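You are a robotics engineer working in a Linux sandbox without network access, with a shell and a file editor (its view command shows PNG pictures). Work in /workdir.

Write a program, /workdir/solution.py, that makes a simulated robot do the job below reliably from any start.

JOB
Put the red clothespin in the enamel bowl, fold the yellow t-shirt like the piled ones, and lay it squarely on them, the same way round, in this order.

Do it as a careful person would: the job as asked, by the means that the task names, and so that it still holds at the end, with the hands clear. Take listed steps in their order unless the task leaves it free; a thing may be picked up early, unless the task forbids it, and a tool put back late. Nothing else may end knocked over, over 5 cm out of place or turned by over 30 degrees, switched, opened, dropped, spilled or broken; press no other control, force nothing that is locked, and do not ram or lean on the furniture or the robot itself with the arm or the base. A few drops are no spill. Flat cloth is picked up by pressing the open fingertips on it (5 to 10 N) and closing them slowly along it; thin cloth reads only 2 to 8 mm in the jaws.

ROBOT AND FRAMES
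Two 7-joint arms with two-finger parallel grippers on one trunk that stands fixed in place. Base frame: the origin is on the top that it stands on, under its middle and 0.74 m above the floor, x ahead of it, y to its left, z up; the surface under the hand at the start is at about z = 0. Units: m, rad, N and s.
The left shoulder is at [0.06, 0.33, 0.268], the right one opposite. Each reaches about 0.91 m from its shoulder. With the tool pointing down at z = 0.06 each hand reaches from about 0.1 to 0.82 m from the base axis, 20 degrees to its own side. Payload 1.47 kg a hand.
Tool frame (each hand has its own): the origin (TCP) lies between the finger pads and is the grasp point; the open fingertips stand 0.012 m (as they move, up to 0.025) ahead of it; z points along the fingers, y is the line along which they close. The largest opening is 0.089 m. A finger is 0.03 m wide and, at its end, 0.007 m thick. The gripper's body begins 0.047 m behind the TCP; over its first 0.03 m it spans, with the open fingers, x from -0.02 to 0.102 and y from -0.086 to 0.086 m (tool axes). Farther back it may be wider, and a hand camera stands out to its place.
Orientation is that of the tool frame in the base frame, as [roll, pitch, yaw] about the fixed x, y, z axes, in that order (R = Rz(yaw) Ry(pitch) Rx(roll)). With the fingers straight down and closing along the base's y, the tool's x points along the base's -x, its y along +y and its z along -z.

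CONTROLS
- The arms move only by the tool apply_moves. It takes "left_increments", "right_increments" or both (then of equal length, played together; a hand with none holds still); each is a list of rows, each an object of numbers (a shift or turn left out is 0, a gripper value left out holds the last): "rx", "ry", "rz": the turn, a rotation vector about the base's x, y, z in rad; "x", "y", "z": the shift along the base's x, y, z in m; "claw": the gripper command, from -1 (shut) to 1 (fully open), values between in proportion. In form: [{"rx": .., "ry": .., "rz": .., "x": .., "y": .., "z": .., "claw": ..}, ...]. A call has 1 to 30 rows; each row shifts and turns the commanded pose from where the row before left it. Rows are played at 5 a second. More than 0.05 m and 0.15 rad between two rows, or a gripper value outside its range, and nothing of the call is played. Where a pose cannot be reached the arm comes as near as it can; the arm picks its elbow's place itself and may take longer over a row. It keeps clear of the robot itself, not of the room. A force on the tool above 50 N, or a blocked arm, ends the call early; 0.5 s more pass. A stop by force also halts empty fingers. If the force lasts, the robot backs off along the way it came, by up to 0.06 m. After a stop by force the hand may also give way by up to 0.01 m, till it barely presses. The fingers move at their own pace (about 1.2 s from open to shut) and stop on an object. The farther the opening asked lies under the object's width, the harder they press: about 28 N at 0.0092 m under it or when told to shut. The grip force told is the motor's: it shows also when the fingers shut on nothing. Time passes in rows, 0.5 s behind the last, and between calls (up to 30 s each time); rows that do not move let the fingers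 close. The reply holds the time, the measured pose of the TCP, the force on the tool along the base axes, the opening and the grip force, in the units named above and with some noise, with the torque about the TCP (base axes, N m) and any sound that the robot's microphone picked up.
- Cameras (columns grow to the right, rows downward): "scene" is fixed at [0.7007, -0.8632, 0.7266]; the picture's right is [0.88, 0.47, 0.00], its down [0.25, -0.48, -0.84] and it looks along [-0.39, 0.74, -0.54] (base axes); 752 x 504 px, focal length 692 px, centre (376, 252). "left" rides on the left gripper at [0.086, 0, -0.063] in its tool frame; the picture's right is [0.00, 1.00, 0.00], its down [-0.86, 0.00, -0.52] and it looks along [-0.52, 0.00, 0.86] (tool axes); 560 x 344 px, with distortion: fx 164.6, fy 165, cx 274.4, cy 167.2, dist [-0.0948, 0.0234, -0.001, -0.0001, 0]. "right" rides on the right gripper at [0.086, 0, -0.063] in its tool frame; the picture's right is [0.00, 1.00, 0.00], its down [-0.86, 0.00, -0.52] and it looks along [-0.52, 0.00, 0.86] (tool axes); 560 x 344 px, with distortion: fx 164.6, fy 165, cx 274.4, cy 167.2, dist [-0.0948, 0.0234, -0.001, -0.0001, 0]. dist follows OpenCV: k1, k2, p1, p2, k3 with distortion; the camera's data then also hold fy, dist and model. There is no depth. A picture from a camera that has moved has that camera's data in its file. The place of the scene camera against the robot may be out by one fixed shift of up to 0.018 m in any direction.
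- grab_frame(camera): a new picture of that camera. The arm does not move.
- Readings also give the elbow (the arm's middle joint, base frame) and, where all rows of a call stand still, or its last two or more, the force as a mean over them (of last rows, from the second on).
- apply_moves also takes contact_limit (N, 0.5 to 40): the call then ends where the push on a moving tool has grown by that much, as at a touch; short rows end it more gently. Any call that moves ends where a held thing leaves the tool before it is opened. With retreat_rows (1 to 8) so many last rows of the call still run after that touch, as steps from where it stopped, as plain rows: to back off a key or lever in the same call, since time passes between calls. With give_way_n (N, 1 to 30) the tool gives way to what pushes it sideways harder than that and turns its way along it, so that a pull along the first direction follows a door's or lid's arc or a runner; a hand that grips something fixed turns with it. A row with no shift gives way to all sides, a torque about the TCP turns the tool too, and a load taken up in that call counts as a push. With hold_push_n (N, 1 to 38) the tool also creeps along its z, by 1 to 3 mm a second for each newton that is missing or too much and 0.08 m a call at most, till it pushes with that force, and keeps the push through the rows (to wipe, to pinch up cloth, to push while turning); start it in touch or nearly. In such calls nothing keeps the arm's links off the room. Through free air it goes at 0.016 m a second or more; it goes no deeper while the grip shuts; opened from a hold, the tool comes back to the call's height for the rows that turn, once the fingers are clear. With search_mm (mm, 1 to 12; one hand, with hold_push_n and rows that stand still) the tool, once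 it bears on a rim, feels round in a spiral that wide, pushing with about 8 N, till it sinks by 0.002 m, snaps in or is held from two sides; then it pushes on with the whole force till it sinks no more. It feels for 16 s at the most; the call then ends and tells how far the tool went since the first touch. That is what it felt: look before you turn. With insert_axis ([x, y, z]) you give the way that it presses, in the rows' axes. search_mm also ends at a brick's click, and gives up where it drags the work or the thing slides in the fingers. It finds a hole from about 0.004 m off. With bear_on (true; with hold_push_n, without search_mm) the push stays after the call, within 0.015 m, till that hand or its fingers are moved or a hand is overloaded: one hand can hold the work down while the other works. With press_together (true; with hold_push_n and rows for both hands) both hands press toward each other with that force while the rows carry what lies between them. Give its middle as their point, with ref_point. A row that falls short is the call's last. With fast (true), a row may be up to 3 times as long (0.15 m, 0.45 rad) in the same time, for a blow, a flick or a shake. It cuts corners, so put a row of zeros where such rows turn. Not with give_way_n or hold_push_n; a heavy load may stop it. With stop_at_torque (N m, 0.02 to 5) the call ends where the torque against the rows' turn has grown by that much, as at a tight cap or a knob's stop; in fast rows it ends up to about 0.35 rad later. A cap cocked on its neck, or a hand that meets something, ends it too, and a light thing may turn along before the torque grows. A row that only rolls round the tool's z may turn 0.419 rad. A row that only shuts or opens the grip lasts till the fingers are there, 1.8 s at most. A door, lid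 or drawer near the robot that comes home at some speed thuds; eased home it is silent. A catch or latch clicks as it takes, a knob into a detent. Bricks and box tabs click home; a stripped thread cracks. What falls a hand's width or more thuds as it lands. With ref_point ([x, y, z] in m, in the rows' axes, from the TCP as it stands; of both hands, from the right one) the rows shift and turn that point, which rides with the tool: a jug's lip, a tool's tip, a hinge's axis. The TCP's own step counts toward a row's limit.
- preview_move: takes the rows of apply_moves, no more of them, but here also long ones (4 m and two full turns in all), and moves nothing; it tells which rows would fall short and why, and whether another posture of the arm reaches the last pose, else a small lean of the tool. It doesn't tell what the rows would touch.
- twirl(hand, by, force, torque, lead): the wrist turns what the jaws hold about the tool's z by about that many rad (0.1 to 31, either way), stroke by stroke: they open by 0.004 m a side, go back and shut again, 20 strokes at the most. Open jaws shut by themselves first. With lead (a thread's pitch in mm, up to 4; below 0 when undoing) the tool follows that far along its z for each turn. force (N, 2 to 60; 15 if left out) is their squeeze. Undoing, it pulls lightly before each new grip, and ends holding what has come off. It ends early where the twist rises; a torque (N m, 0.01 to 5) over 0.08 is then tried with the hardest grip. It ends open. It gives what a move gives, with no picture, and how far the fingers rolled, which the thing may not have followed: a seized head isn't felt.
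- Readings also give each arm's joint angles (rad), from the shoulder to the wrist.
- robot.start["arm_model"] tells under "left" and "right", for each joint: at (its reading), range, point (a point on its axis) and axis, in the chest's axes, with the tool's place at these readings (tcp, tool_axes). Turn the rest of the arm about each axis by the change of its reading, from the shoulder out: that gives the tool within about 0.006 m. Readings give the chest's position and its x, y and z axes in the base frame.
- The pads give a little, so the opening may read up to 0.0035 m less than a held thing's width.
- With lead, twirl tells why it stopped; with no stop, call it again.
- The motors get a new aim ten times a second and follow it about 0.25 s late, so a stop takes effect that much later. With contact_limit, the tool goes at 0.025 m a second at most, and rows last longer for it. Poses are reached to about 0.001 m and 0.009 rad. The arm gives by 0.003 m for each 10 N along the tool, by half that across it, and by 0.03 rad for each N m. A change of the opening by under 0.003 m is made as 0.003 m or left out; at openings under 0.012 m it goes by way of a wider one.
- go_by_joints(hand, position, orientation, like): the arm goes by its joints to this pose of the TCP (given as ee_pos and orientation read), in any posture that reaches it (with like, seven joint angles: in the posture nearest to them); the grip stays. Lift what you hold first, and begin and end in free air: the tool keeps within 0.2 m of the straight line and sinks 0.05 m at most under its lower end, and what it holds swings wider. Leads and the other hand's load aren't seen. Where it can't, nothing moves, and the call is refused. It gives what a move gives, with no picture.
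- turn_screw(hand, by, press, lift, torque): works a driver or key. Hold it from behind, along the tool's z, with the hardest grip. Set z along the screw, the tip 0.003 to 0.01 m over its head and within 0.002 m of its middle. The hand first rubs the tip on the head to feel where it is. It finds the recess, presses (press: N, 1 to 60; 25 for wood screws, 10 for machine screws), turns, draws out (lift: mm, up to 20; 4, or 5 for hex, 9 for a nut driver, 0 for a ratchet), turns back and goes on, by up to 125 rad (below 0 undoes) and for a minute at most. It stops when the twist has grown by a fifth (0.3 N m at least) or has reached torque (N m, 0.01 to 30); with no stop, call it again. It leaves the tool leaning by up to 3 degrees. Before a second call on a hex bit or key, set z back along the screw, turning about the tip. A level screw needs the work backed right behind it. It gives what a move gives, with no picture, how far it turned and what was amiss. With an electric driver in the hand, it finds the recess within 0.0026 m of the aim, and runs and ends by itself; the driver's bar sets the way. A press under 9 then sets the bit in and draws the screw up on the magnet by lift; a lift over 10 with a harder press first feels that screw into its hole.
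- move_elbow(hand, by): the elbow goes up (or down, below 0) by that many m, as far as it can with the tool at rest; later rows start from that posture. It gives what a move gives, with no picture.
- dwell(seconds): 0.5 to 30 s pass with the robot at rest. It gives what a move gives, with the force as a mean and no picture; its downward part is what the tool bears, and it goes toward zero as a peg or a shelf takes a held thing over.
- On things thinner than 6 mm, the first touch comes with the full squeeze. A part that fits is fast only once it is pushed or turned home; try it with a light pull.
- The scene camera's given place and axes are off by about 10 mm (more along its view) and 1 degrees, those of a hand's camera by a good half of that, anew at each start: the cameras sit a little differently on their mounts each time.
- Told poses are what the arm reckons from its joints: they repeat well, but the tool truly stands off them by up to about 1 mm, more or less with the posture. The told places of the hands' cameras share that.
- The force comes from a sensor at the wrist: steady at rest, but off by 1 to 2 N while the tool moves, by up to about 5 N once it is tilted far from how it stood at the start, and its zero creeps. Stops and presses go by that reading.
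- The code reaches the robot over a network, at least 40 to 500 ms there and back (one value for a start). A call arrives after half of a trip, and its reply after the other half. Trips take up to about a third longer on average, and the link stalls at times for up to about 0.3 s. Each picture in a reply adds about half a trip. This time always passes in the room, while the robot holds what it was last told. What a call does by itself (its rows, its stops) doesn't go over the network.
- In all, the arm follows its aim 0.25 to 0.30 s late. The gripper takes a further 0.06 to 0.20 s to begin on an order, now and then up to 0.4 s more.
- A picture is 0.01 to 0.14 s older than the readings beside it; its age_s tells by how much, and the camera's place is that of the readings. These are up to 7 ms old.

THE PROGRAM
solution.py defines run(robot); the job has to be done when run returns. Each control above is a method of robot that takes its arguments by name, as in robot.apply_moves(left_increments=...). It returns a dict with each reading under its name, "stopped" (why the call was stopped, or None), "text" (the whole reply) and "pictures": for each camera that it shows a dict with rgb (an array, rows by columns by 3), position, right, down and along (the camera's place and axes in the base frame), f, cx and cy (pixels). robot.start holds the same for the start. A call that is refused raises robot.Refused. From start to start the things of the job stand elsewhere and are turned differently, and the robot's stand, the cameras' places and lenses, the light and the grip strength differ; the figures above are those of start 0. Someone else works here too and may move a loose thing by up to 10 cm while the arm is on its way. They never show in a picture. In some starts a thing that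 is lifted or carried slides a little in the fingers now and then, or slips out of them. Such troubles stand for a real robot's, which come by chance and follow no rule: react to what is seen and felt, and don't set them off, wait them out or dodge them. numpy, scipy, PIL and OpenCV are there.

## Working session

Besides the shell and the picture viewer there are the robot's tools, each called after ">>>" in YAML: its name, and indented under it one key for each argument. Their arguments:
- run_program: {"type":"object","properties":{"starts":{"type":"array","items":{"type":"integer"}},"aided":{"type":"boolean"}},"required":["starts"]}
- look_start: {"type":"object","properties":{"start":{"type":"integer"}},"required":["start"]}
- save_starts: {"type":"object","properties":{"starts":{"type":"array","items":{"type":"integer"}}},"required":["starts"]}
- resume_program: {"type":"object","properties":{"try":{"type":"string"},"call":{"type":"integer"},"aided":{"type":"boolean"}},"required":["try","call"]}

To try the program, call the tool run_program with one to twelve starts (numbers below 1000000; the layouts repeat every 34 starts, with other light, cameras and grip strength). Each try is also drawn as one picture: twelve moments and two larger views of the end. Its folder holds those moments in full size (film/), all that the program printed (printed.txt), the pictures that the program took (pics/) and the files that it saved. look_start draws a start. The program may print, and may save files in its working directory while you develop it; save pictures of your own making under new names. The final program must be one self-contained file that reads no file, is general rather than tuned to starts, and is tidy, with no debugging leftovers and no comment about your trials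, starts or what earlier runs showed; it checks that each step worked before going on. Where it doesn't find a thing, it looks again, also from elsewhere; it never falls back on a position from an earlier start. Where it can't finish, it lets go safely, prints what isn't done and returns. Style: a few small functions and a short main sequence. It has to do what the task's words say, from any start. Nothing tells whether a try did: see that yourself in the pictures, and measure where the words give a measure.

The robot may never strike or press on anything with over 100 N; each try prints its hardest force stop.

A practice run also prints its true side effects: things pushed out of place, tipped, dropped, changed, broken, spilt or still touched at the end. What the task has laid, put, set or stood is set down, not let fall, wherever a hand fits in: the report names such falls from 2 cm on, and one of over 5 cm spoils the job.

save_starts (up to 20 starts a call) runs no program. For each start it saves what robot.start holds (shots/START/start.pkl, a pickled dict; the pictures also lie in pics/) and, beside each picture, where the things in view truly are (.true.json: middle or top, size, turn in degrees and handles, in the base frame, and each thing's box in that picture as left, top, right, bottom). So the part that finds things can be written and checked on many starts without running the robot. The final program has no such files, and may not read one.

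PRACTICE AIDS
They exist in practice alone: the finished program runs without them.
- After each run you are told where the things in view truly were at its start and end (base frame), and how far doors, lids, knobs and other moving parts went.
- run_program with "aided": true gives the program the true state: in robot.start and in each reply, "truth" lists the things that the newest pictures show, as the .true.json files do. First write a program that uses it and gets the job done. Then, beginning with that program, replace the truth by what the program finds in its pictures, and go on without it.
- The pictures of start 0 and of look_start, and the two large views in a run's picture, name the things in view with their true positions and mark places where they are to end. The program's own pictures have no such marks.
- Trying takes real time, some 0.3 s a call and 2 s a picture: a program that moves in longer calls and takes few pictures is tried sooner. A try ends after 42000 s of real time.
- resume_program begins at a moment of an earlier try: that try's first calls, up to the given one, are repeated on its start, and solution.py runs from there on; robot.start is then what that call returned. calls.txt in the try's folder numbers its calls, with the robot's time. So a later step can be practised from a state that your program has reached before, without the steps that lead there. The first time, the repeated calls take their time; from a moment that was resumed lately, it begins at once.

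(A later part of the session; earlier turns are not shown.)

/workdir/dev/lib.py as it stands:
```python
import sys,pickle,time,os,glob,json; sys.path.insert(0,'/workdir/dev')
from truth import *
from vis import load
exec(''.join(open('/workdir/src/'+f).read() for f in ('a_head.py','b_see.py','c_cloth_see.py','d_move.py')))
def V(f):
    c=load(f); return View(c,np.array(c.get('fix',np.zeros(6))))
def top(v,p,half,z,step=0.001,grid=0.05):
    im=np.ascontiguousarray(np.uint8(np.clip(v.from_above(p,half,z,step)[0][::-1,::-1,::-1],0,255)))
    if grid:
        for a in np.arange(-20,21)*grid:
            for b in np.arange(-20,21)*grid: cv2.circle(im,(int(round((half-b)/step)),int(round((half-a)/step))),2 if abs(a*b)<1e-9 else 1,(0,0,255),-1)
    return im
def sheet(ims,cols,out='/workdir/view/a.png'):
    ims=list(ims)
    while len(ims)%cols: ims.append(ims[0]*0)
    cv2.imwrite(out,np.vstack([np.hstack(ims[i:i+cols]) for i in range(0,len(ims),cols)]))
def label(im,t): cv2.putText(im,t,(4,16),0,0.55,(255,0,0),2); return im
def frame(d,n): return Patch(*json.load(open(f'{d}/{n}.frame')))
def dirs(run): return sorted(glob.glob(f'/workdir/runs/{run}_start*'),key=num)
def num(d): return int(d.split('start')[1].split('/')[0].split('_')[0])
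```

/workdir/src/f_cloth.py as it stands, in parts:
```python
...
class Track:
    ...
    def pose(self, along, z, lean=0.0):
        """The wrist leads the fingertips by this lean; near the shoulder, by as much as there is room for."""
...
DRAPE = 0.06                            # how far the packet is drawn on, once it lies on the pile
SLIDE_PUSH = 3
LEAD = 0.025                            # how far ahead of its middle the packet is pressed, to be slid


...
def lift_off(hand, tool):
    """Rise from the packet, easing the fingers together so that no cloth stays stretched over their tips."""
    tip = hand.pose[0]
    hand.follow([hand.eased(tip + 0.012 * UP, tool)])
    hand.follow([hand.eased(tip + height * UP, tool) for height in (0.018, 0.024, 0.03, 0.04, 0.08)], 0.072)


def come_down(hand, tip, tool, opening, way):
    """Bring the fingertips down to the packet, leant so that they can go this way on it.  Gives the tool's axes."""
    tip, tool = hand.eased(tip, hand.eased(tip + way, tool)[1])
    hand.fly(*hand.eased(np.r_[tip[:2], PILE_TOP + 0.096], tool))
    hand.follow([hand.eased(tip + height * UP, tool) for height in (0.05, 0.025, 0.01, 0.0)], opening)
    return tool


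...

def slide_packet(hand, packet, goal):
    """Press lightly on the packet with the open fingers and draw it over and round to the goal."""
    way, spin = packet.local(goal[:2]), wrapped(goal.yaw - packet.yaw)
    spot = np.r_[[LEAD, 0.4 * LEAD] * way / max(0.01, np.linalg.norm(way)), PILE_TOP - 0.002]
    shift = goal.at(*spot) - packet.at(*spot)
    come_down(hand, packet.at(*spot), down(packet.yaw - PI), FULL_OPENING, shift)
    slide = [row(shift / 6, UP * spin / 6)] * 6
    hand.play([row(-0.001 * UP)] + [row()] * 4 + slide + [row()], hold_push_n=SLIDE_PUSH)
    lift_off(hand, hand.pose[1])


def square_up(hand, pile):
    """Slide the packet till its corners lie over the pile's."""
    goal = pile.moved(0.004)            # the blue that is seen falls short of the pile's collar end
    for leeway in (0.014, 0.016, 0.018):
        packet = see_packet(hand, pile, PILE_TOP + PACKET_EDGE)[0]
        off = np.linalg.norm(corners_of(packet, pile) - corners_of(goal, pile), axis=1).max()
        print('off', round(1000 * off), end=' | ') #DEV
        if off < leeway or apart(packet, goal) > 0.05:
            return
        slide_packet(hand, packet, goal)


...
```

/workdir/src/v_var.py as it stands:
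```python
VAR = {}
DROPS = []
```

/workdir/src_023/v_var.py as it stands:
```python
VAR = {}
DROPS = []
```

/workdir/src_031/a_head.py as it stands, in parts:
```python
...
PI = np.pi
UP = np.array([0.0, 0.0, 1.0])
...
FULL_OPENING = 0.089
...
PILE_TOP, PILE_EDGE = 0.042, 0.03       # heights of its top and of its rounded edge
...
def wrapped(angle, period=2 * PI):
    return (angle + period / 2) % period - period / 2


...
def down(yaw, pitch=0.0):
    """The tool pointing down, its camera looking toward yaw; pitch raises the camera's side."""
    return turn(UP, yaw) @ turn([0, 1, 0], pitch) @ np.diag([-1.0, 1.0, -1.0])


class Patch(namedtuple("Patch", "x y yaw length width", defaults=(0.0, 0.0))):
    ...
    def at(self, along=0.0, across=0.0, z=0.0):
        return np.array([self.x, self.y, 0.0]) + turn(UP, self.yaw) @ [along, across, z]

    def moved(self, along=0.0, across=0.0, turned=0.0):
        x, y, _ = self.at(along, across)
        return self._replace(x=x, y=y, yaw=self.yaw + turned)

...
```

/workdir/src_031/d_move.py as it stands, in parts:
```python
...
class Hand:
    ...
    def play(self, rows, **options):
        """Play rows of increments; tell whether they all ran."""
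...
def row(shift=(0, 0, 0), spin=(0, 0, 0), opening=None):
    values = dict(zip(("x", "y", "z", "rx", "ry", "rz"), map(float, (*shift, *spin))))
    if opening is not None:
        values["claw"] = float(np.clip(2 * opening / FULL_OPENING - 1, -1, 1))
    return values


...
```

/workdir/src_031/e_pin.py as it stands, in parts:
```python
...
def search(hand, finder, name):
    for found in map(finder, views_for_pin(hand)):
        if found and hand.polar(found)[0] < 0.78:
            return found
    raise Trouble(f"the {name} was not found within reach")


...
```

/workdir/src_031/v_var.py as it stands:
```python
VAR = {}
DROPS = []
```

View /workdir/view/a.png

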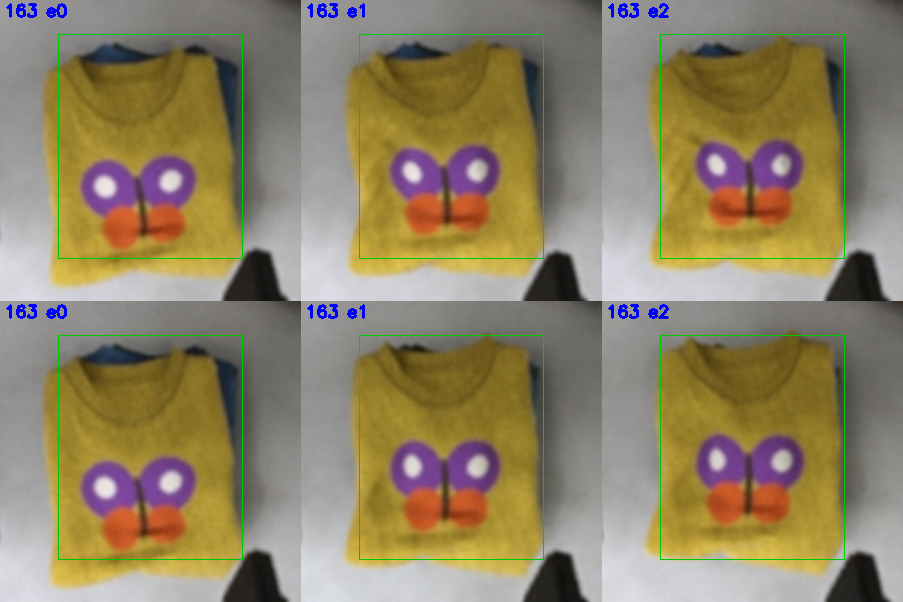

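```bash
cd /workdir
python3 - <<'EOF'
s=open('src/f_cloth.py').read()
s=s.replace("SLIDE_PUSH = 3\nLEAD = 0.025                            # how far ahead of its middle the packet is pressed, to be slid\n","")
i,j=s.index("def slide_packet"),s.index("def square_up")
s=s[:i]+'''def slide_packet(hand, packet, goal):
    """Press the open fingers on the packet's middle, so that all layers follow, and draw it to the goal."""
    shift, spin = goal.at() - packet.at(), wrapped(goal.yaw - packet.yaw)
    come_down(hand, packet.at(z=PILE_TOP - 0.002), down(packet.yaw - PI), FULL_OPENING, shift)
    slide = [row(shift / 6, UP * spin / 6)] * 6
    hand.play([row(-0.001 * UP)] + [row()] * 4 + slide + [row()], hold_push_n=9)
    lift_off(hand, hand.pose[1])


'''+s[j:]
open('src/f_cloth.py','w').write(s)
open('src/v_var.py','w').write('''VAR = {k % 34: dict(fool=dict(drape=f)) for k, f in {170: (0.02, 0, 0), 171: (0, 0.02, 0), 172: (0, -0.02, 0), 173: (0, 0, 0.17), 174: (0, 0, -0.17),
       175: (-0.025, 0, 0), 177: (0.015, -0.015, 0.1), 178: (-0.015, 0.015, -0.1)}.items()}
DROPS = []
''')
EOF
grep -n "LEAD\|SLIDE_PUSH" src/f_cloth.py; grep -h "^layout" runs/023_start1{03,24,28}/log.txt; bash dev/mk.sh; cat dev/mock.py | head -30; timeout 500 python3 dev/mock.py 0 2>&1 | tail -5
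```

```text
layout 22 {'extra': [(-0.095, 0.03, 0.089, 10), (-0.095, -0.03, 0.089, 10), (-0.06, 0, 0.06, 10), (0.03, 0, 0.089, 10)]}
layout 26 {'extra': [(-0.095, 0, 0.089, 10), (-0.095, 0, 0.03, 10), (-0.06, 0, 0.089, 10), (-0.095, 0, 0.089, 20)]}
"kinematic stand-in for the robot, to catch errors before a slow run"
import sys,os,pickle,json,numpy as np,cv2
sys.path.insert(0,'/workdir/dev')
from truth import truth,shirt
from scipy.spatial.transform import Rotation as Rot
os.makedirs('/tmp/mock',exist_ok=True)
src=open('/workdir/solution.py').read()
K={0:(0.77,-0.472,61),1:(0.264,-0.63,32),2:(0.758,-0.48,45),4:(0.274,-0.611,-19),7:(0.287,-0.61,5),9:(0.291,-0.481,-14),11:(0.636,-0.456,77),13:(0.664,-0.533,27),14:(0.717,-0.477,36),15:(0.719,-0.487,16),18:(0.648,-0.485,32),19:(0.267,-0.59,15),20:(0.692,-0.55,57),21:(0.237,-0.518,-5),22:(0.365,-0.719,-16),23:(0.685,-0.475,14),24:(0.2,-0.59,-11),26:(0.713,-0.526,17)}
K={**{int(k):v for k,v in json.load(open('/workdir/dev/piles.json')).items() if abs(v[2])<100},**K}
class Mock:
    class Refused(Exception): pass
    def __init__(s,i,ns):
        s.start=pickle.load(open(f'/workdir/shots/{i}/start.pkl','rb')); s.s=dict(s.start); s.ns=ns; s.arm={h:ns['Chain'](s.start,h) for h in('left','right')}; s.shut={'left':0,'right':0}
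    def set(s,h,p,R,q,what):
        c,q=s.arm[h].solve(np.array(p),R,np.array(q)); x,Q,_,_=s.arm[h].forward(np.array(q)); e=np.linalg.norm(np.r_[x-p,0.3*Rot.from_matrix(R@Q.T).as_rotvec()])
        if e>0.003:
            import traceback; print('  IK',what,[f.name for f in traceback.extract_stack()[2:-2]],h,np.round(p,2),round(e,3),np.round(q,1))
        s.s[h+'_ee_pos']=list(p); s.s[h+'_orientation']=list(Rot.from_matrix(R).as_euler('xyz')); s.s[h+'_joint angles']=q
    def apply_moves(s,**kw):
        for h in('left','right'):
            rows=kw.get(h+'_increments',[]); assert len(rows)<=30
            for r in rows:
                d=np.array([r.get(k,0) for k in 'xyz']); w=np.array([r.get('r'+k,0) for k in 'xyz']); assert np.linalg.norm(d)<=0.05 and np.linalg.norm(w)<=0.15
                s.set(h,s.s[h+'_ee_pos']+d,(Rot.from_rotvec(w)*Rot.from_euler('xyz',s.s[h+'_orientation'])).as_matrix(),s.s[h+'_joint angles'],'row'); s.s['clock']+=0.2
                if 'claw' in r: s.s[h+'_finger_gap']=max(0.008,(r['claw']+1)*0.0445)
        s.s['clock']+=0.7; return dict(s.s)
    def go_by_joints(s,hand,position,orientation,like=None):
        s.set(hand,np.array(position),Rot.from_euler('xyz',orientation).as_matrix(),like,'fly'); s.s['clock']+=3; return dict(s.s)
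    def grab_frame(s,camera): return dict(pictures={camera:s.start['pictures'][camera]})
    def dwell(s,seconds): return dict(s.s)
start 0
pack zNone | e0 0 0 214 186 180 0 zNone | e1 0 0 214 186 180 0 zNone | e2 0 0 214 186 180 0 zNone | e3 0 0 214 186 180 0 zNone | off 4 | e4 0 0 214 186 180 0 zNone | e5 0 0 214 186 180 0 zNone | The t-shirt lies within 0.6 cm of the pile's size and edges.
  clock 202
```

>>> run_program:
  starts: [142,153,163,165,170,171,172,173,174,175,177,178]
  aided: true

```text
start 142: the program ran to its end; ended at 242 s after 122 calls; force stops 0; side effects: none; picture: runs/038_start142/film.png
truly, at the start (base frame, m): red clothespin middle [0.049, 0.111, 0.008], turned -111.0 degrees; enamel bowl middle [0.425, 0.279, 0.025], turned 1.0 degrees; yellow t-shirt middle [0.361, -0.081, 0.002], its own corners (two of the hem, then the upper outer ends) [[0.125, -0.241, 0.002], [0.135, 0.092, 0.002], [0.483, 0.168, 0.003], [0.468, -0.337, 0.003]], the middle of its top edge [0.564, -0.087, 0.002], 100% lying open; green clothespin middle [0.425, 0.267, 0.012], turned 177.0 degrees; blue clothespin middle [0.424, 0.291, 0.012], turned 9.0 degrees
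truly, at the end (base frame, m): red clothespin middle [0.426, 0.278, 0.028], turned 86.0 degrees; enamel bowl middle [0.425, 0.279, 0.025], turned 1.0 degrees; yellow t-shirt middle [0.229, -0.554, 0.053], its own corners (two of the hem, then the upper outer ends) [[0.294, -0.452, 0.05], [0.325, -0.547, 0.064], [0.233, -0.512, 0.053], [0.272, -0.583, 0.05]], the middle of its top edge [0.326, -0.501, 0.047], 28% lying open; folded blue t-shirt middle [0.242, -0.55, 0.031], turned -67.0 degrees; folded green t-shirt middle [0.255, -0.553, 0.01], turned -69.0 degrees
pack z39 | e0 2 1 211 187 187 4 z86 | e1 -1 1 211 187 183 4 z80 | e2 -1 1 211 187 183 6 z80 | off 18 | e3 -1 1 210 187 185 3 z80 | off 13 | e4 -2 1 213 185 184 3 z80 | e5 -2 1 213 185 184 3 z80 | The t-shirt lies within 1.0 cm of the pile's size and edges.

start 153: the program ran to its end; ended at 260 s after 138 calls; force stops 0; side effects: none; picture: runs/038_start153/film.png
truly, at the start (base frame, m): red clothespin middle [0.326, 0.204, 0.008], turned 105.0 degrees; enamel bowl middle [0.465, 0.169, 0.025], turned -129.0 degrees; yellow t-shirt middle [0.397, -0.205, 0.002], its own corners (two of the hem, then the upper outer ends) [[0.161, -0.365, 0.002], [0.171, -0.032, 0.002], [0.519, 0.044, 0.003], [0.504, -0.461, 0.003]], the middle of its top edge [0.6, -0.211, 0.002], 100% lying open; green clothespin middle [0.455, 0.177, 0.012], turned 47.0 degrees; blue clothespin middle [0.474, 0.161, 0.012], turned -121.0 degrees
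truly, at the end (base frame, m): red clothespin middle [0.464, 0.166, 0.028], turned 137.0 degrees; enamel bowl middle [0.465, 0.169, 0.025], turned -129.0 degrees; yellow t-shirt middle [0.242, -0.548, 0.055], its own corners (two of the hem, then the upper outer ends) [[0.245, -0.517, 0.055], [0.311, -0.586, 0.05], [0.266, -0.504, 0.065], [0.28, -0.582, 0.048]], the middle of its top edge [0.354, -0.516, 0.043], 29% lying open; folded blue t-shirt middle [0.253, -0.546, 0.031], turned -82.0 degrees; folded green t-shirt middle [0.266, -0.548, 0.01], turned -85.0 degrees
pack z66 | e0 20 -6 196 185 137 -5 z108 | e1 6 -1 213 190 136 0 z96 | e2 7 -3 216 189 154 -2 z96 | e3 7 -3 216 189 162 -2 z96 | e4 7 -3 216 190 160 -2 z96 | off 10 | e5 6 -3 218 191 164 -2 z86 | e6 5 -3 219 191 164 -2 z86 | The t-shirt lies within 1.3 cm of the pile's size and edges.

start 163: the program ran to its end; ended at 260 s after 138 calls; force stops 0; side effects: none; picture: runs/038_start163/film.png
truly, at the start (base frame, m): red clothespin middle [0.216, 0.102, 0.008], turned -65.0 degrees; enamel bowl middle [0.569, 0.172, 0.025], turned -128.0 degrees; yellow t-shirt middle [0.425, -0.22, 0.002], its own corners (two of the hem, then the upper outer ends) [[0.195, -0.388, 0.002], [0.192, -0.055, 0.002], [0.538, 0.033, 0.003], [0.542, -0.472, 0.003]], the middle of its top edge [0.628, -0.219, 0.002], 100% lying open; green clothespin middle [0.56, 0.18, 0.012], turned 48.0 degrees; blue clothespin middle [0.579, 0.165, 0.012], turned -120.0 degrees; folded blue t-shirt middle [0.319, -0.597, 0.031], turned -65.0 degrees
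truly, at the end (base frame, m): red clothespin middle [0.57, 0.18, 0.028], turned -43.0 degrees; enamel bowl middle [0.569, 0.172, 0.025], turned -128.0 degrees; yellow t-shirt middle [0.298, -0.608, 0.054], its own corners (two of the hem, then the upper outer ends) [[0.356, -0.526, 0.045], [0.341, -0.618, 0.048], [0.316, -0.55, 0.054], [0.338, -0.61, 0.047]], the middle of its top edge [0.409, -0.554, 0.043], 29% lying open; folded blue t-shirt middle [0.319, -0.597, 0.031], turned -65.0 degrees
pack z55 | e0 4 -2 221 183 162 0 z95 | e1 -3 -2 221 185 168 1 z88 | e2 -3 0 221 186 172 3 z87 | e3 -4 -1 220 187 176 2 z87 | e4 -3 -1 220 187 176 2 z87 | off 12 | e5 -6 -1 225 181 176 0 z77 | e6 -6 -1 225 181 176 0 z77 | The t-shirt lies within 1.4 cm of the pile's size and edges.

start 165: the program ran to its end; ended at 227 s after 124 calls; force stops 0; side effects: none; picture: runs/038_start165/film.png
truly, at the start (base frame, m): red clothespin middle [0.418, 0.226, 0.008], turned -71.0 degrees; enamel bowl middle [0.489, 0.389, 0.025], turned 136.0 degrees; yellow t-shirt middle [0.309, -0.082, 0.002], its own corners (two of the hem, then the upper outer ends) [[0.058, -0.218, 0.002], [0.101, 0.113, 0.002], [0.455, 0.154, 0.003], [0.39, -0.346, 0.002]], the middle of its top edge [0.51, -0.108, 0.002], 100% lying open; blue clothespin middle [0.481, 0.381, 0.012], turned 144.0 degrees; green clothespin middle [0.498, 0.398, 0.012], turned -48.0 degrees
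truly, at the end (base frame, m): red clothespin middle [0.497, 0.386, 0.028], turned -135.0 degrees; enamel bowl middle [0.489, 0.389, 0.025], turned 136.0 degrees; yellow t-shirt middle [0.254, -0.527, 0.054], its own corners (two of the hem, then the upper outer ends) [[0.262, -0.527, 0.052], [0.318, -0.59, 0.046], [0.312, -0.495, 0.062], [0.275, -0.578, 0.052]], the middle of its top edge [0.376, -0.566, 0.043], 29% lying open
pack z60 | e0 12 -4 215 184 171 -4 z96 | e1 6 -5 223 184 172 -4 z83 | e2 6 -3 223 186 178 -2 z82 | e3 6 -3 223 186 178 -2 z82 | off 8 | e4 4 -2 226 183 178 -2 z78 | e5 4 -2 225 183 180 0 z78 | The t-shirt lies within 1.5 cm of the pile's size and edges.

start 170: the program ran to its end; ended at 233 s after 128 calls; force stops 0; side effects: none; picture: runs/038_start170/film.png
truly, at the start (base frame, m): red clothespin middle [0.172, 0.15, 0.008], turned -156.0 degrees; enamel bowl middle [0.337, 0.245, 0.025], turned -138.0 degrees; yellow t-shirt middle [0.467, -0.192, 0.002], its own corners (two of the hem, then the upper outer ends) [[0.426, -0.475, 0.002], [0.186, -0.243, 0.002], [0.365, 0.066, 0.003], [0.728, -0.285, 0.003]], the middle of its top edge [0.608, -0.046, 0.002], 100% lying open; blue clothespin middle [0.345, 0.236, 0.012], turned -130.0 degrees; green clothespin middle [0.329, 0.253, 0.012], turned 38.0 degrees
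truly, at the end (base frame, m): red clothespin middle [0.343, 0.247, 0.028], turned -54.0 degrees; enamel bowl middle [0.337, 0.245, 0.025], turned -138.0 degrees; yellow t-shirt middle [0.772, -0.47, 0.054], its own corners (two of the hem, then the upper outer ends) [[0.769, -0.351, 0.053], [0.847, -0.437, 0.047], [0.777, -0.437, 0.051], [0.794, -0.447, 0.047]], the middle of its top edge [0.818, -0.36, 0.039], 28% lying open; green clothespin middle [0.329, 0.253, 0.012], turned 38.0 degrees; blue clothespin middle [0.345, 0.236, 0.012], turned -130.0 degrees
pack z61 | e0 29 -5 203 182 171 -6 z90 | e1 23 -5 210 181 173 -6 z82 | e2 21 0 207 185 176 -2 z80 | e3 21 0 207 185 176 -2 z80 | off 22 | e4 15 0 211 185 176 2 z77 | off 14 | e5 14 0 213 183 176 2 z77 | e6 14 0 213 183 176 2 z77 | The t-shirt lies within 1.8 cm of the pile's size and edges.

start 171: the program ran to its end; ended at 247 s after 138 calls; force stops 0; side effects: none; picture: runs/038_start171/film.png
truly, at the start (base frame, m): red clothespin middle [0.185, 0.067, 0.008], turned 64.0 degrees; enamel bowl middle [0.482, 0.233, 0.025], turned -23.0 degrees; yellow t-shirt middle [0.414, -0.188, 0.002], its own corners (two of the hem, then the upper outer ends) [[0.183, -0.355, 0.002], [0.182, -0.022, 0.002], [0.529, 0.065, 0.003], [0.529, -0.44, 0.003]], the middle of its top edge [0.617, -0.188, 0.002], 100% lying open; green clothespin middle [0.477, 0.222, 0.012], turned 153.0 degrees; blue clothespin middle [0.487, 0.244, 0.012], turned -15.0 degrees
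truly, at the end (base frame, m): red clothespin middle [0.478, 0.233, 0.028], turned 63.0 degrees; enamel bowl middle [0.482, 0.233, 0.025], turned -23.0 degrees; yellow t-shirt middle [0.247, -0.626, 0.054], its own corners (two of the hem, then the upper outer ends) [[0.297, -0.553, 0.049], [0.312, -0.623, 0.055], [0.258, -0.567, 0.055], [0.286, -0.614, 0.052]], the middle of its top edge [0.347, -0.564, 0.043], 29% lying open
pack z39 | e0 16 19 206 181 158 3 z103 | e1 -2 19 213 177 170 0 z82 | e2 0 16 217 183 182 0 z79 | e3 0 16 217 183 178 0 z79 | off 16 | e4 1 10 217 186 184 -1 z77 | off 13 | e5 0 10 219 186 184 1 z76 | e6 -1 11 219 185 184 0 z76 | The t-shirt lies within 1.6 cm of the pile's size and edges.

start 172: the program ran to its end; ended at 273 s after 139 calls; force stops 0; side effects: none; picture: runs/038_start172/film.png
truly, at the start (base frame, m): red clothespin middle [0.092, 0.059, 0.008], turned -16.0 degrees; enamel bowl middle [0.356, 0.246, 0.025], turned 114.0 degrees; yellow t-shirt middle [0.491, -0.13, 0.002], its own corners (two of the hem, then the upper outer ends) [[0.462, -0.414, 0.002], [0.213, -0.193, 0.002], [0.377, 0.123, 0.003], [0.756, -0.211, 0.003]], the middle of its top edge [0.625, 0.022, 0.002], 100% lying open; green clothespin middle [0.367, 0.251, 0.012], turned -70.0 degrees; blue clothespin middle [0.345, 0.241, 0.012], turned 122.0 degrees
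truly, at the end (base frame, m): red clothespin middle [0.353, 0.246, 0.028], turned -152.0 degrees; enamel bowl middle [0.356, 0.246, 0.025], turned 114.0 degrees; yellow t-shirt middle [0.758, -0.496, 0.054], its own corners (two of the hem, then the upper outer ends) [[0.778, -0.396, 0.05], [0.843, -0.492, 0.05], [0.771, -0.458, 0.054], [0.789, -0.48, 0.047]], the middle of its top edge [0.838, -0.409, 0.043], 28% lying open; blue clothespin middle [0.345, 0.241, 0.012], turned 122.0 degrees
pack z42 | e0 8 -24 209 178 155 -6 z93 | e1 -1 -22 211 176 157 -4 z84 | e2 1 -20 214 179 170 0 z79 | e3 4 -16 216 184 176 -1 z78 | e4 4 -16 216 183 176 -1 z78 | off 18 | e5 2 -11 216 181 174 0 z78 | off 11 | e6 0 -10 221 179 174 0 z78 | e7 0 -10 221 179 174 0 z78 | The t-shirt lies within 1.1 cm of the pile's size and edges.

start 173: the program ran to its end; ended at 274 s after 159 calls; force stops 0; side effects: none; picture: runs/038_start173/film.png
truly, at the start (base frame, m): red clothespin middle [0.13, 0.105, 0.008], turned 12.0 degrees; enamel bowl middle [0.416, 0.168, 0.025], turned 100.0 degrees; yellow t-shirt middle [0.419, -0.236, 0.002], its own corners (two of the hem, then the upper outer ends) [[0.181, -0.394, 0.002], [0.194, -0.061, 0.002], [0.543, 0.011, 0.003], [0.524, -0.493, 0.003]], the middle of its top edge [0.622, -0.244, 0.002], 100% lying open; blue clothespin middle [0.404, 0.166, 0.012], turned 108.0 degrees; green clothespin middle [0.427, 0.17, 0.012], turned -84.0 degrees
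truly, at the end (base frame, m): red clothespin middle [0.413, 0.172, 0.028], turned 8.0 degrees; enamel bowl middle [0.416, 0.168, 0.025], turned 100.0 degrees; yellow t-shirt middle [0.236, -0.658, 0.055], its own corners (two of the hem, then the upper outer ends) [[0.286, -0.587, 0.051], [0.287, -0.675, 0.051], [0.259, -0.6, 0.053], [0.271, -0.675, 0.046]], the middle of its top edge [0.34, -0.599, 0.043], 28% lying open
pack z57 | e0 4 -5 213 181 165 9 z103 | e1 -10 -3 210 179 146 8 z88 | e2 -9 -1 212 183 167 11 z87 | e3 -9 0 213 183 171 11 z87 | e4 -9 -1 213 184 171 11 z87 | off 36 | e5 -5 -1 213 181 174 8 z86 | off 26 | e6 -3 -2 213 181 175 6 z86 | off 19 | e7 -2 -1 216 179 176 3 z79 | e8 -2 -2 216 179 176 2 z79 | The t-shirt lies within 1.0 cm of the pile's size and edges.

start 174: the program ran to its end; ended at 298 s after 150 calls; force stops 0; side effects: none; picture: runs/038_start174/film.png
truly, at the start (base frame, m): red clothespin middle [0.335, 0.115, 0.008], turned -173.0 degrees; enamel bowl middle [0.593, 0.186, 0.025], turned -38.0 degrees; yellow t-shirt middle [0.403, -0.184, 0.002], its own corners (two of the hem, then the upper outer ends) [[0.18, -0.362, 0.002], [0.163, -0.029, 0.002], [0.505, 0.074, 0.003], [0.53, -0.43, 0.003]], the middle of its top edge [0.606, -0.173, 0.002], 100% lying open
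truly, at the end (base frame, m): red clothespin middle [0.595, 0.186, 0.028], turned -132.0 degrees; enamel bowl middle [0.593, 0.186, 0.025], turned -38.0 degrees; yellow t-shirt middle [0.26, -0.603, 0.054], its own corners (two of the hem, then the upper outer ends) [[0.355, -0.592, 0.05], [0.308, -0.677, 0.053], [0.291, -0.6, 0.053], [0.282, -0.62, 0.047]], the middle of its top edge [0.369, -0.646, 0.043], 28% lying open
pack z39 | e0 -2 -2 212 186 181 -10 z98 | e1 -6 -1 214 186 179 -9 z87 | e2 -6 0 214 188 187 -9 z85 | e3 -6 0 215 189 185 -11 z85 | off 33 | e4 -4 2 214 185 180 -9 z85 | off 28 | e5 -3 2 213 183 179 -7 z87 | off 23 | e6 -3 2 216 180 177 -6 z80 | e7 -2 2 216 180 177 -6 z80 | The t-shirt lies within 1.4 cm of the pile's size and edges.

start 175: the program ran to its end; ended at 254 s after 126 calls; force stops 0; side effects: none; picture: runs/038_start175/film.png
truly, at the start (base frame, m): red clothespin middle [0.309, 0.223, 0.008], turned -106.0 degrees; enamel bowl middle [0.451, 0.196, 0.025], turned 34.0 degrees; yellow t-shirt middle [0.387, -0.156, 0.002], its own corners (two of the hem, then the upper outer ends) [[0.15, -0.315, 0.002], [0.161, 0.018, 0.002], [0.51, 0.092, 0.003], [0.494, -0.412, 0.003]], the middle of its top edge [0.59, -0.163, 0.002], 100% lying open; blue clothespin middle [0.444, 0.206, 0.012], turned 42.0 degrees; green clothespin middle [0.457, 0.186, 0.012], turned -150.0 degrees
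truly, at the end (base frame, m): red clothespin middle [0.451, 0.195, 0.028], turned -59.0 degrees; enamel bowl middle [0.451, 0.196, 0.025], turned 34.0 degrees; yellow t-shirt middle [0.325, -0.639, 0.053], its own corners (two of the hem, then the upper outer ends) [[0.39, -0.57, 0.046], [0.394, -0.666, 0.05], [0.348, -0.602, 0.05], [0.359, -0.669, 0.046]], the middle of its top edge [0.44, -0.598, 0.044], 29% lying open
pack z54 | e0 -15 -2 206 183 172 0 z112 | e1 -26 1 214 183 171 4 z85 | e2 -27 2 214 186 175 6 z84 | e3 -27 2 214 186 176 6 z84 | off 42 | e4 -11 0 219 183 178 0 z86 | off 15 | e5 -12 1 223 180 178 -2 z77 | e6 -12 1 223 180 178 -2 z77 | The t-shirt lies within 2.1 cm of the pile's size and edges.

start 177: the program ran to its end; ended at 244 s after 139 calls; force stops 0; side effects: none; picture: runs/038_start177/film.png
truly, at the start (base frame, m): red clothespin middle [0.454, 0.047, 0.008], turned 144.0 degrees; enamel bowl middle [0.615, 0.199, 0.025], turned 74.0 degrees; yellow t-shirt middle [0.399, -0.247, 0.002], its own corners (two of the hem, then the upper outer ends) [[0.178, -0.427, 0.002], [0.158, -0.095, 0.002], [0.498, 0.011, 0.003], [0.53, -0.491, 0.003]], the middle of its top edge [0.601, -0.234, 0.002], 100% lying open; blue clothespin middle [0.603, 0.203, 0.012], turned 82.0 degrees; green clothespin middle [0.626, 0.196, 0.012], turned -110.0 degrees
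truly, at the end (base frame, m): red clothespin middle [0.616, 0.205, 0.028], turned 158.0 degrees; enamel bowl middle [0.615, 0.199, 0.025], turned 74.0 degrees; yellow t-shirt middle [0.287, -0.621, 0.054], its own corners (two of the hem, then the upper outer ends) [[0.384, -0.548, 0.048], [0.373, -0.653, 0.053], [0.319, -0.582, 0.052], [0.318, -0.617, 0.049]], the middle of its top edge [0.4, -0.599, 0.042], 27% lying open; folded blue t-shirt middle [0.287, -0.61, 0.031], turned -85.0 degrees
pack z35 | e0 22 -17 203 186 183 4 z98 | e1 17 -17 209 186 183 4 z84 | e2 17 -17 209 186 183 4 z84 | off 32 | e3 15 -12 211 184 183 5 z84 | off 28 | e4 13 -11 212 184 183 4 z85 | off 23 | e5 11 -11 214 182 185 5 z79 | e6 11 -11 213 182 185 5 z79 | The t-shirt lies within 2.2 cm of the pile's size and edges.

start 178: the program ran to its end; ended at 237 s after 134 calls; force stops 0; side effects: none; picture: runs/038_start178/film.png
truly, at the start (base frame, m): red clothespin middle [0.298, 0.06, 0.008], turned 136.0 degrees; enamel bowl middle [0.366, 0.363, 0.025], turned 109.0 degrees; yellow t-shirt middle [0.413, -0.206, 0.002], its own corners (two of the hem, then the upper outer ends) [[0.193, -0.387, 0.002], [0.171, -0.055, 0.002], [0.51, 0.054, 0.003], [0.545, -0.45, 0.003]], the middle of its top edge [0.615, -0.192, 0.002], 100% lying open; blue clothespin middle [0.355, 0.359, 0.012], turned 117.0 degrees; green clothespin middle [0.378, 0.367, 0.012], turned -75.0 degrees
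truly, at the end (base frame, m): red clothespin middle [0.367, 0.364, 0.028], turned -164.0 degrees; enamel bowl middle [0.366, 0.363, 0.025], turned 109.0 degrees; yellow t-shirt middle [0.265, -0.627, 0.054], its own corners (two of the hem, then the upper outer ends) [[0.311, -0.553, 0.047], [0.353, -0.641, 0.051], [0.296, -0.598, 0.051], [0.3, -0.62, 0.047]], the middle of its top edge [0.37, -0.571, 0.043], 28% lying open; folded blue t-shirt middle [0.292, -0.624, 0.031], turned -62.0 degrees
pack z42 | e0 -11 11 217 180 170 -9 z85 | e1 -16 13 209 178 163 -6 z78 | e2 -15 17 210 181 174 0 z77 | e3 -15 17 210 181 174 0 z77 | off 25 | e4 -8 10 213 183 180 0 z80 | off 16 | e5 -10 9 217 181 178 0 z79 | e6 -10 9 217 181 178 0 z79 | The t-shirt lies within 1.3 cm of the pile's size and edges.
```

```bash
cd /workdir; cat > dev/ba.py <<'EOF'
exec(open('/workdir/dev/lib.py').read())
# before square_up and at the end
import re
ims=[]
for d in dirs(sys.argv[1]):
    pile=frame(d,'pile'); t=open(d+'/printed.txt').read(); k=re.search(r'e(\d+) [^|]*\| off',t).group(1)
    for f in (f'e{k}','final'):
        im=top(V(f'{d}/{f}.png'),pile,0.15,0.054,0.001,grid=0)[:301,:301].copy(); cv2.rectangle(im,(150-92,150-116),(150+92,150+108),(0,200,0),1)
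        ims.append(label(im,f'{num(d)} {f}'))
sheet(ims,6)
EOF
python3 dev/ba.py 038; for s in 173 174 177 170; do echo $s; grep "hold_push_n': 9" runs/038_start$s/log.txt | cut -c1-135; done
```

```text
173
[220.7 4689] R play 12 {'hold_push_n': 9} tip=[ 0.249 -0.651  0.036] z=[ 0.01 -0.   -1.  ] f=[-3.9, -2.0, 7.9] gap=0.0904 g=2.1 q=[-1. 
[232.2 4978] R play 12 {'hold_push_n': 9} tip=[ 0.251 -0.651  0.035] z=[ 0.   -0.01 -1.  ] f=[-3.7, -0.7, 8.5] gap=0.0908 g=3.2 q=[-1. 
[245.3 5200] R play 12 {'hold_push_n': 9} tip=[ 0.249 -0.651  0.036] z=[ 0.   -0.01 -1.  ] f=[-3.2, -1.6, 8.8] gap=0.09 g=1.5 q=[-1.  -
174
[238.2 4534] R play 12 {'hold_push_n': 9} tip=[ 0.274 -0.612  0.034] z=[ 0.  0. -1.] f=[-2.0, 1.3, 8.2] gap=0.0904 g=3.5 q=[-0.9 -0.  -
[252.7 4864] R play 12 {'hold_push_n': 9} tip=[ 0.275 -0.612  0.035] z=[ 0.  0. -1.] f=[-1.8, 1.5, 9.4] gap=0.0901 g=4.5 q=[-0.9 -0.  -
[267.0 5117] R play 12 {'hold_push_n': 9} tip=[ 0.275 -0.612  0.035] z=[ 0.  0. -1.] f=[-2.0, 2.4, 9.8] gap=0.0901 g=2.4 q=[-0.9 -0.  -
177
[190.9 3822] R play 12 {'hold_push_n': 9} tip=[ 0.29  -0.612  0.035] z=[ 0.01 -0.01 -1.  ] f=[3.6, -1.7, 8.0] gap=0.09 g=1.4 q=[-0.9 -0
[203.9 4230] R play 12 {'hold_push_n': 9} tip=[ 0.291 -0.613  0.035] z=[ 0.01 -0.01 -1.  ] f=[3.9, -2.0, 8.0] gap=0.09 g=1.8 q=[-0.9 -0
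[216.7 4578] R play 12 {'hold_push_n': 9} tip=[ 0.291 -0.612  0.035] z=[ 0.01 -0.01 -1.  ] f=[3.7, -2.5, 6.9] gap=0.09 g=2.2 q=[-0.9 -0
170
[194.9 4058] R play 12 {'hold_push_n': 9} tip=[ 0.772 -0.468  0.037] z=[ 0.07 -0.01 -1.  ] f=[-0.2, 4.0, 8.2] gap=0.0899 g=2.3 q=[-0.2 
```

View /workdir/view/a.png

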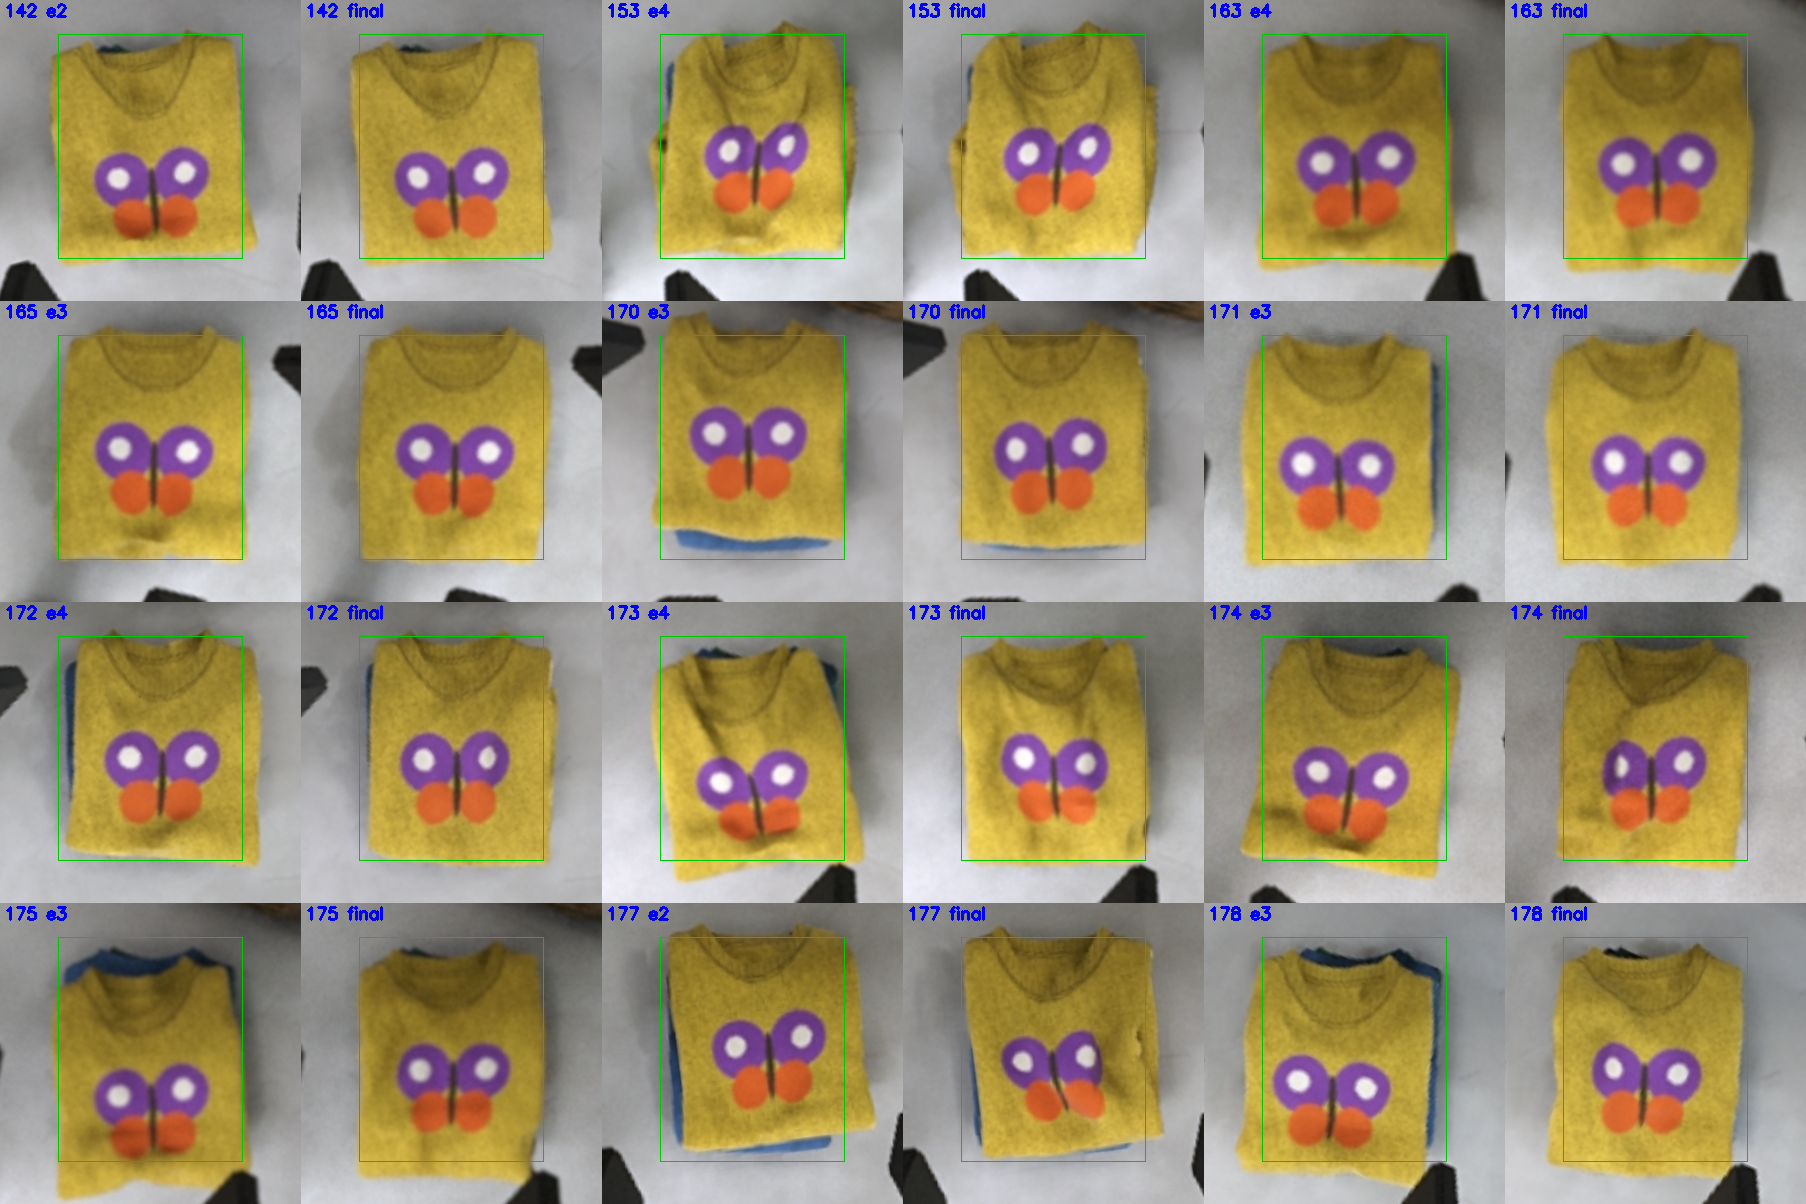

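```bash
cd /workdir; cat > /tmp/v.py <<'EOF'
exec(open('/workdir/dev/lib.py').read())
ims=[]
def e(d,f):
    im=top(V(f'{d}/{f}.png'),frame(d,'pile'),0.15,0.054,0.001,grid=0)[:301,:301].copy(); return label(im,f'{num(d)} {f}')
d='runs/038_start153'
ims+=[label(top(V(d+'/strip.png'),frame(d,'strip2').moved(0.22),0.25,0.005,0.25/150,grid=0)[:301,:301].copy(),'strip'),label(top(V(d+'/pack.png'),frame(d,'pack'),0.15,0.012,0.001,grid=0)[:301,:301].copy(),'pack')]
ims+=[e(d,f) for f in('e0','e1','e2')]+[cv2.resize(cv2.imread(d+'/low.png')[20:321,130:431],(301,301))]
for s,fs in ((174,('e4','e5','final')),(177,('e3','e4','final'))): ims+=[e(f'runs/038_start{s}',f) for f in fs]
sheet(ims,6)
EOF
python3 /tmp/v.py
```

```text
(no output)
```

View /workdir/view/a.png

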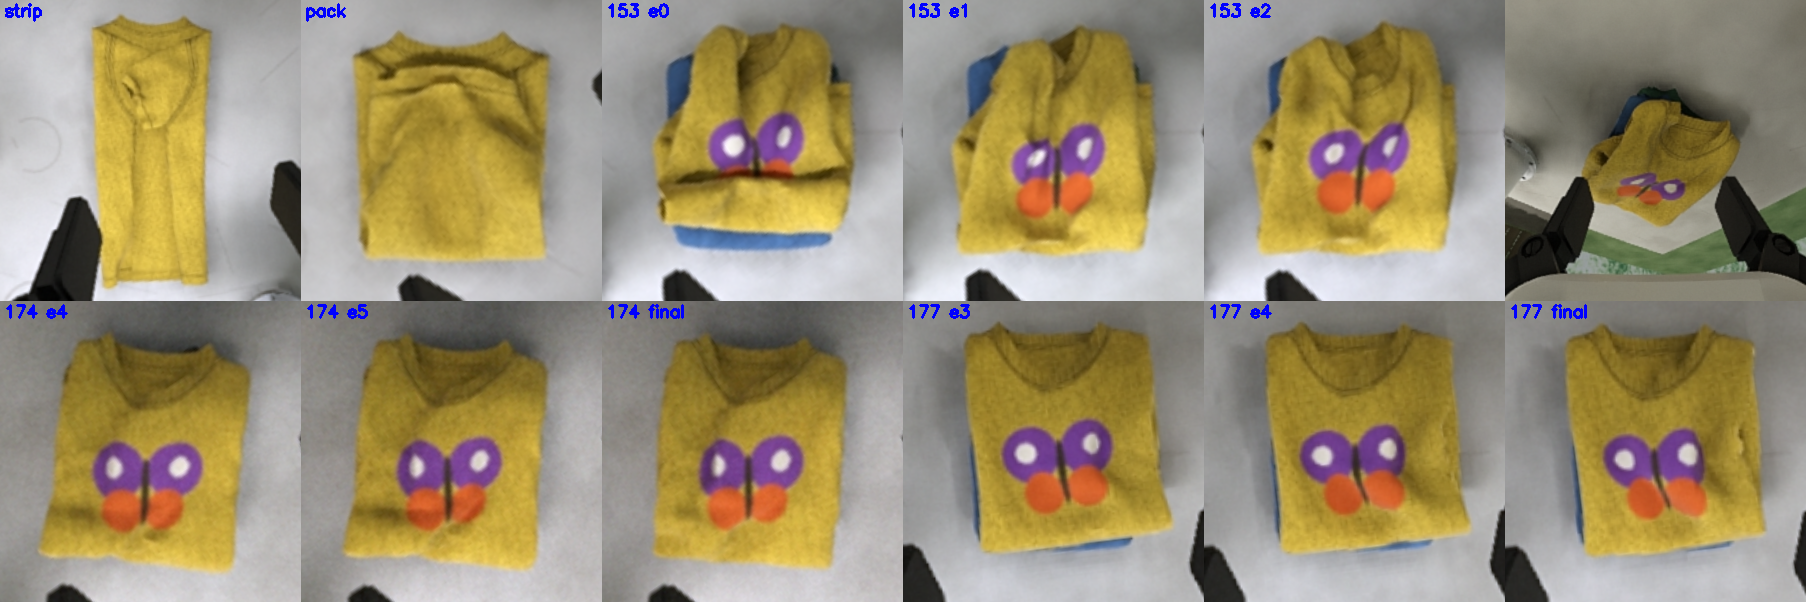

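```bash
cd /workdir; sed -i 's/for leeway in (0.014, 0.016, 0.018):/for leeway in (0.016, 0.026, 0.032):/' src/f_cloth.py; cat > /tmp/v.py <<'EOF'
exec(open('/workdir/dev/lib.py').read())
ims=[]
for d in dirs('038'):
    ims+=[label(top(V(d+'/pack.png'),frame(d,'pack'),0.14,0.012,0.001,grid=0)[:281,:281].copy(),f'{num(d)} pack'),top(V(f'{d}/e0.png'),frame(d,'pile'),0.14,0.054,0.001,grid=0)[:281,:281].copy()]
sheet(ims,6)
EOF
python3 /tmp/v.py; grep -n "pic strip\|strip2\|gap=0.00\|stage" runs/038_start153/log.txt | cut -c1-140 | tail -12
```

```text
101:strip2 P(0.172 -0.139 -0.172 0.000 0.000)
108:[104.5 1143] R play 7 {'hold_push_n': 7} tip=[ 0.222 -0.145  0.002] z=[ 0.02  0.   -1.  ] f=[1.0, -0.5, 5.2] gap=0.0045 g=27.8 q=[ 0.9 -
109:[105.4 1179] R play 1 {} tip=[ 0.222 -0.145  0.002] z=[ 0.02  0.   -1.  ] f=[0.9, -0.6, 4.3] gap=0.0045 g=28.1 q=[ 0.9 -0.3 -0.   3.1 -0
110:[108.6 1308] R play 12 {} tip=[ 0.533 -0.204  0.019] z=[-0.01 -0.   -1.  ] f=[-0.8, 0.1, 0.6] gap=0.0045 g=28.0 q=[ 0.6  0.4 -0.3  2.2  
111:[109.5 1348] R play 1 {} tip=[ 0.535 -0.201  0.015] z=[-0.09  0.02 -1.  ] f=[-0.4, -0.1, 1.4] gap=0.0045 g=28.1 q=[ 0.6  0.4 -0.3  2.   
117:stage 3 P(0.170 -0.132 -0.193 0.000 0.000) 0.923
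139:[135.7 1663] R play 10 {'hold_push_n': 7} tip=[ 0.465 -0.188  0.007] z=[ 0.1  -0.02 -1.  ] f=[-0.8, 0.6, 6.8] gap=0.009 g=28.0 q=[ 0.3  
140:[136.6 1732] R play 1 {} tip=[ 0.465 -0.188  0.007] z=[ 0.1  -0.02 -1.  ] f=[-0.6, 0.7, 7.0] gap=0.009 g=28.1 q=[ 0.3  0.2 -0.   2.5 -0.
141:[139.0 1886] R play 8 {} tip=[ 0.558 -0.209  0.291] z=[-0.   -0.01 -1.  ] f=[-0.1, -0.1, -0.4] gap=0.009 g=27.9 q=[ 0.2  0.1  0.   1.6 -
142:[144.9 2308] R play 26 {} tip=[ 0.396 -0.524  0.239] z=[ 0. -0. -1.] f=[0.0, 0.0, -0.3] gap=0.0083 g=27.7 q=[-0.3 -0.3 -0.2  2.2 -0.1  1
147:[150.3 2698] R play 22 {} tip=[ 0.225 -0.549  0.068] z=[ 0.2   0.03 -0.98] f=[0.7, -0.2, 0.1] gap=0.0083 g=27.7 q=[-0.6 -0.6 -0.6  3.  -
151:[151.5 2784] R play 1 {} tip=[ 0.225 -0.55   0.061] z=[ 0.1   0.01 -0.99] f=[0.0, 0.0, 2.1] gap=0.0083 g=27.2 q=[-0.6 -0.5 -0.5  2.9 -0.
```

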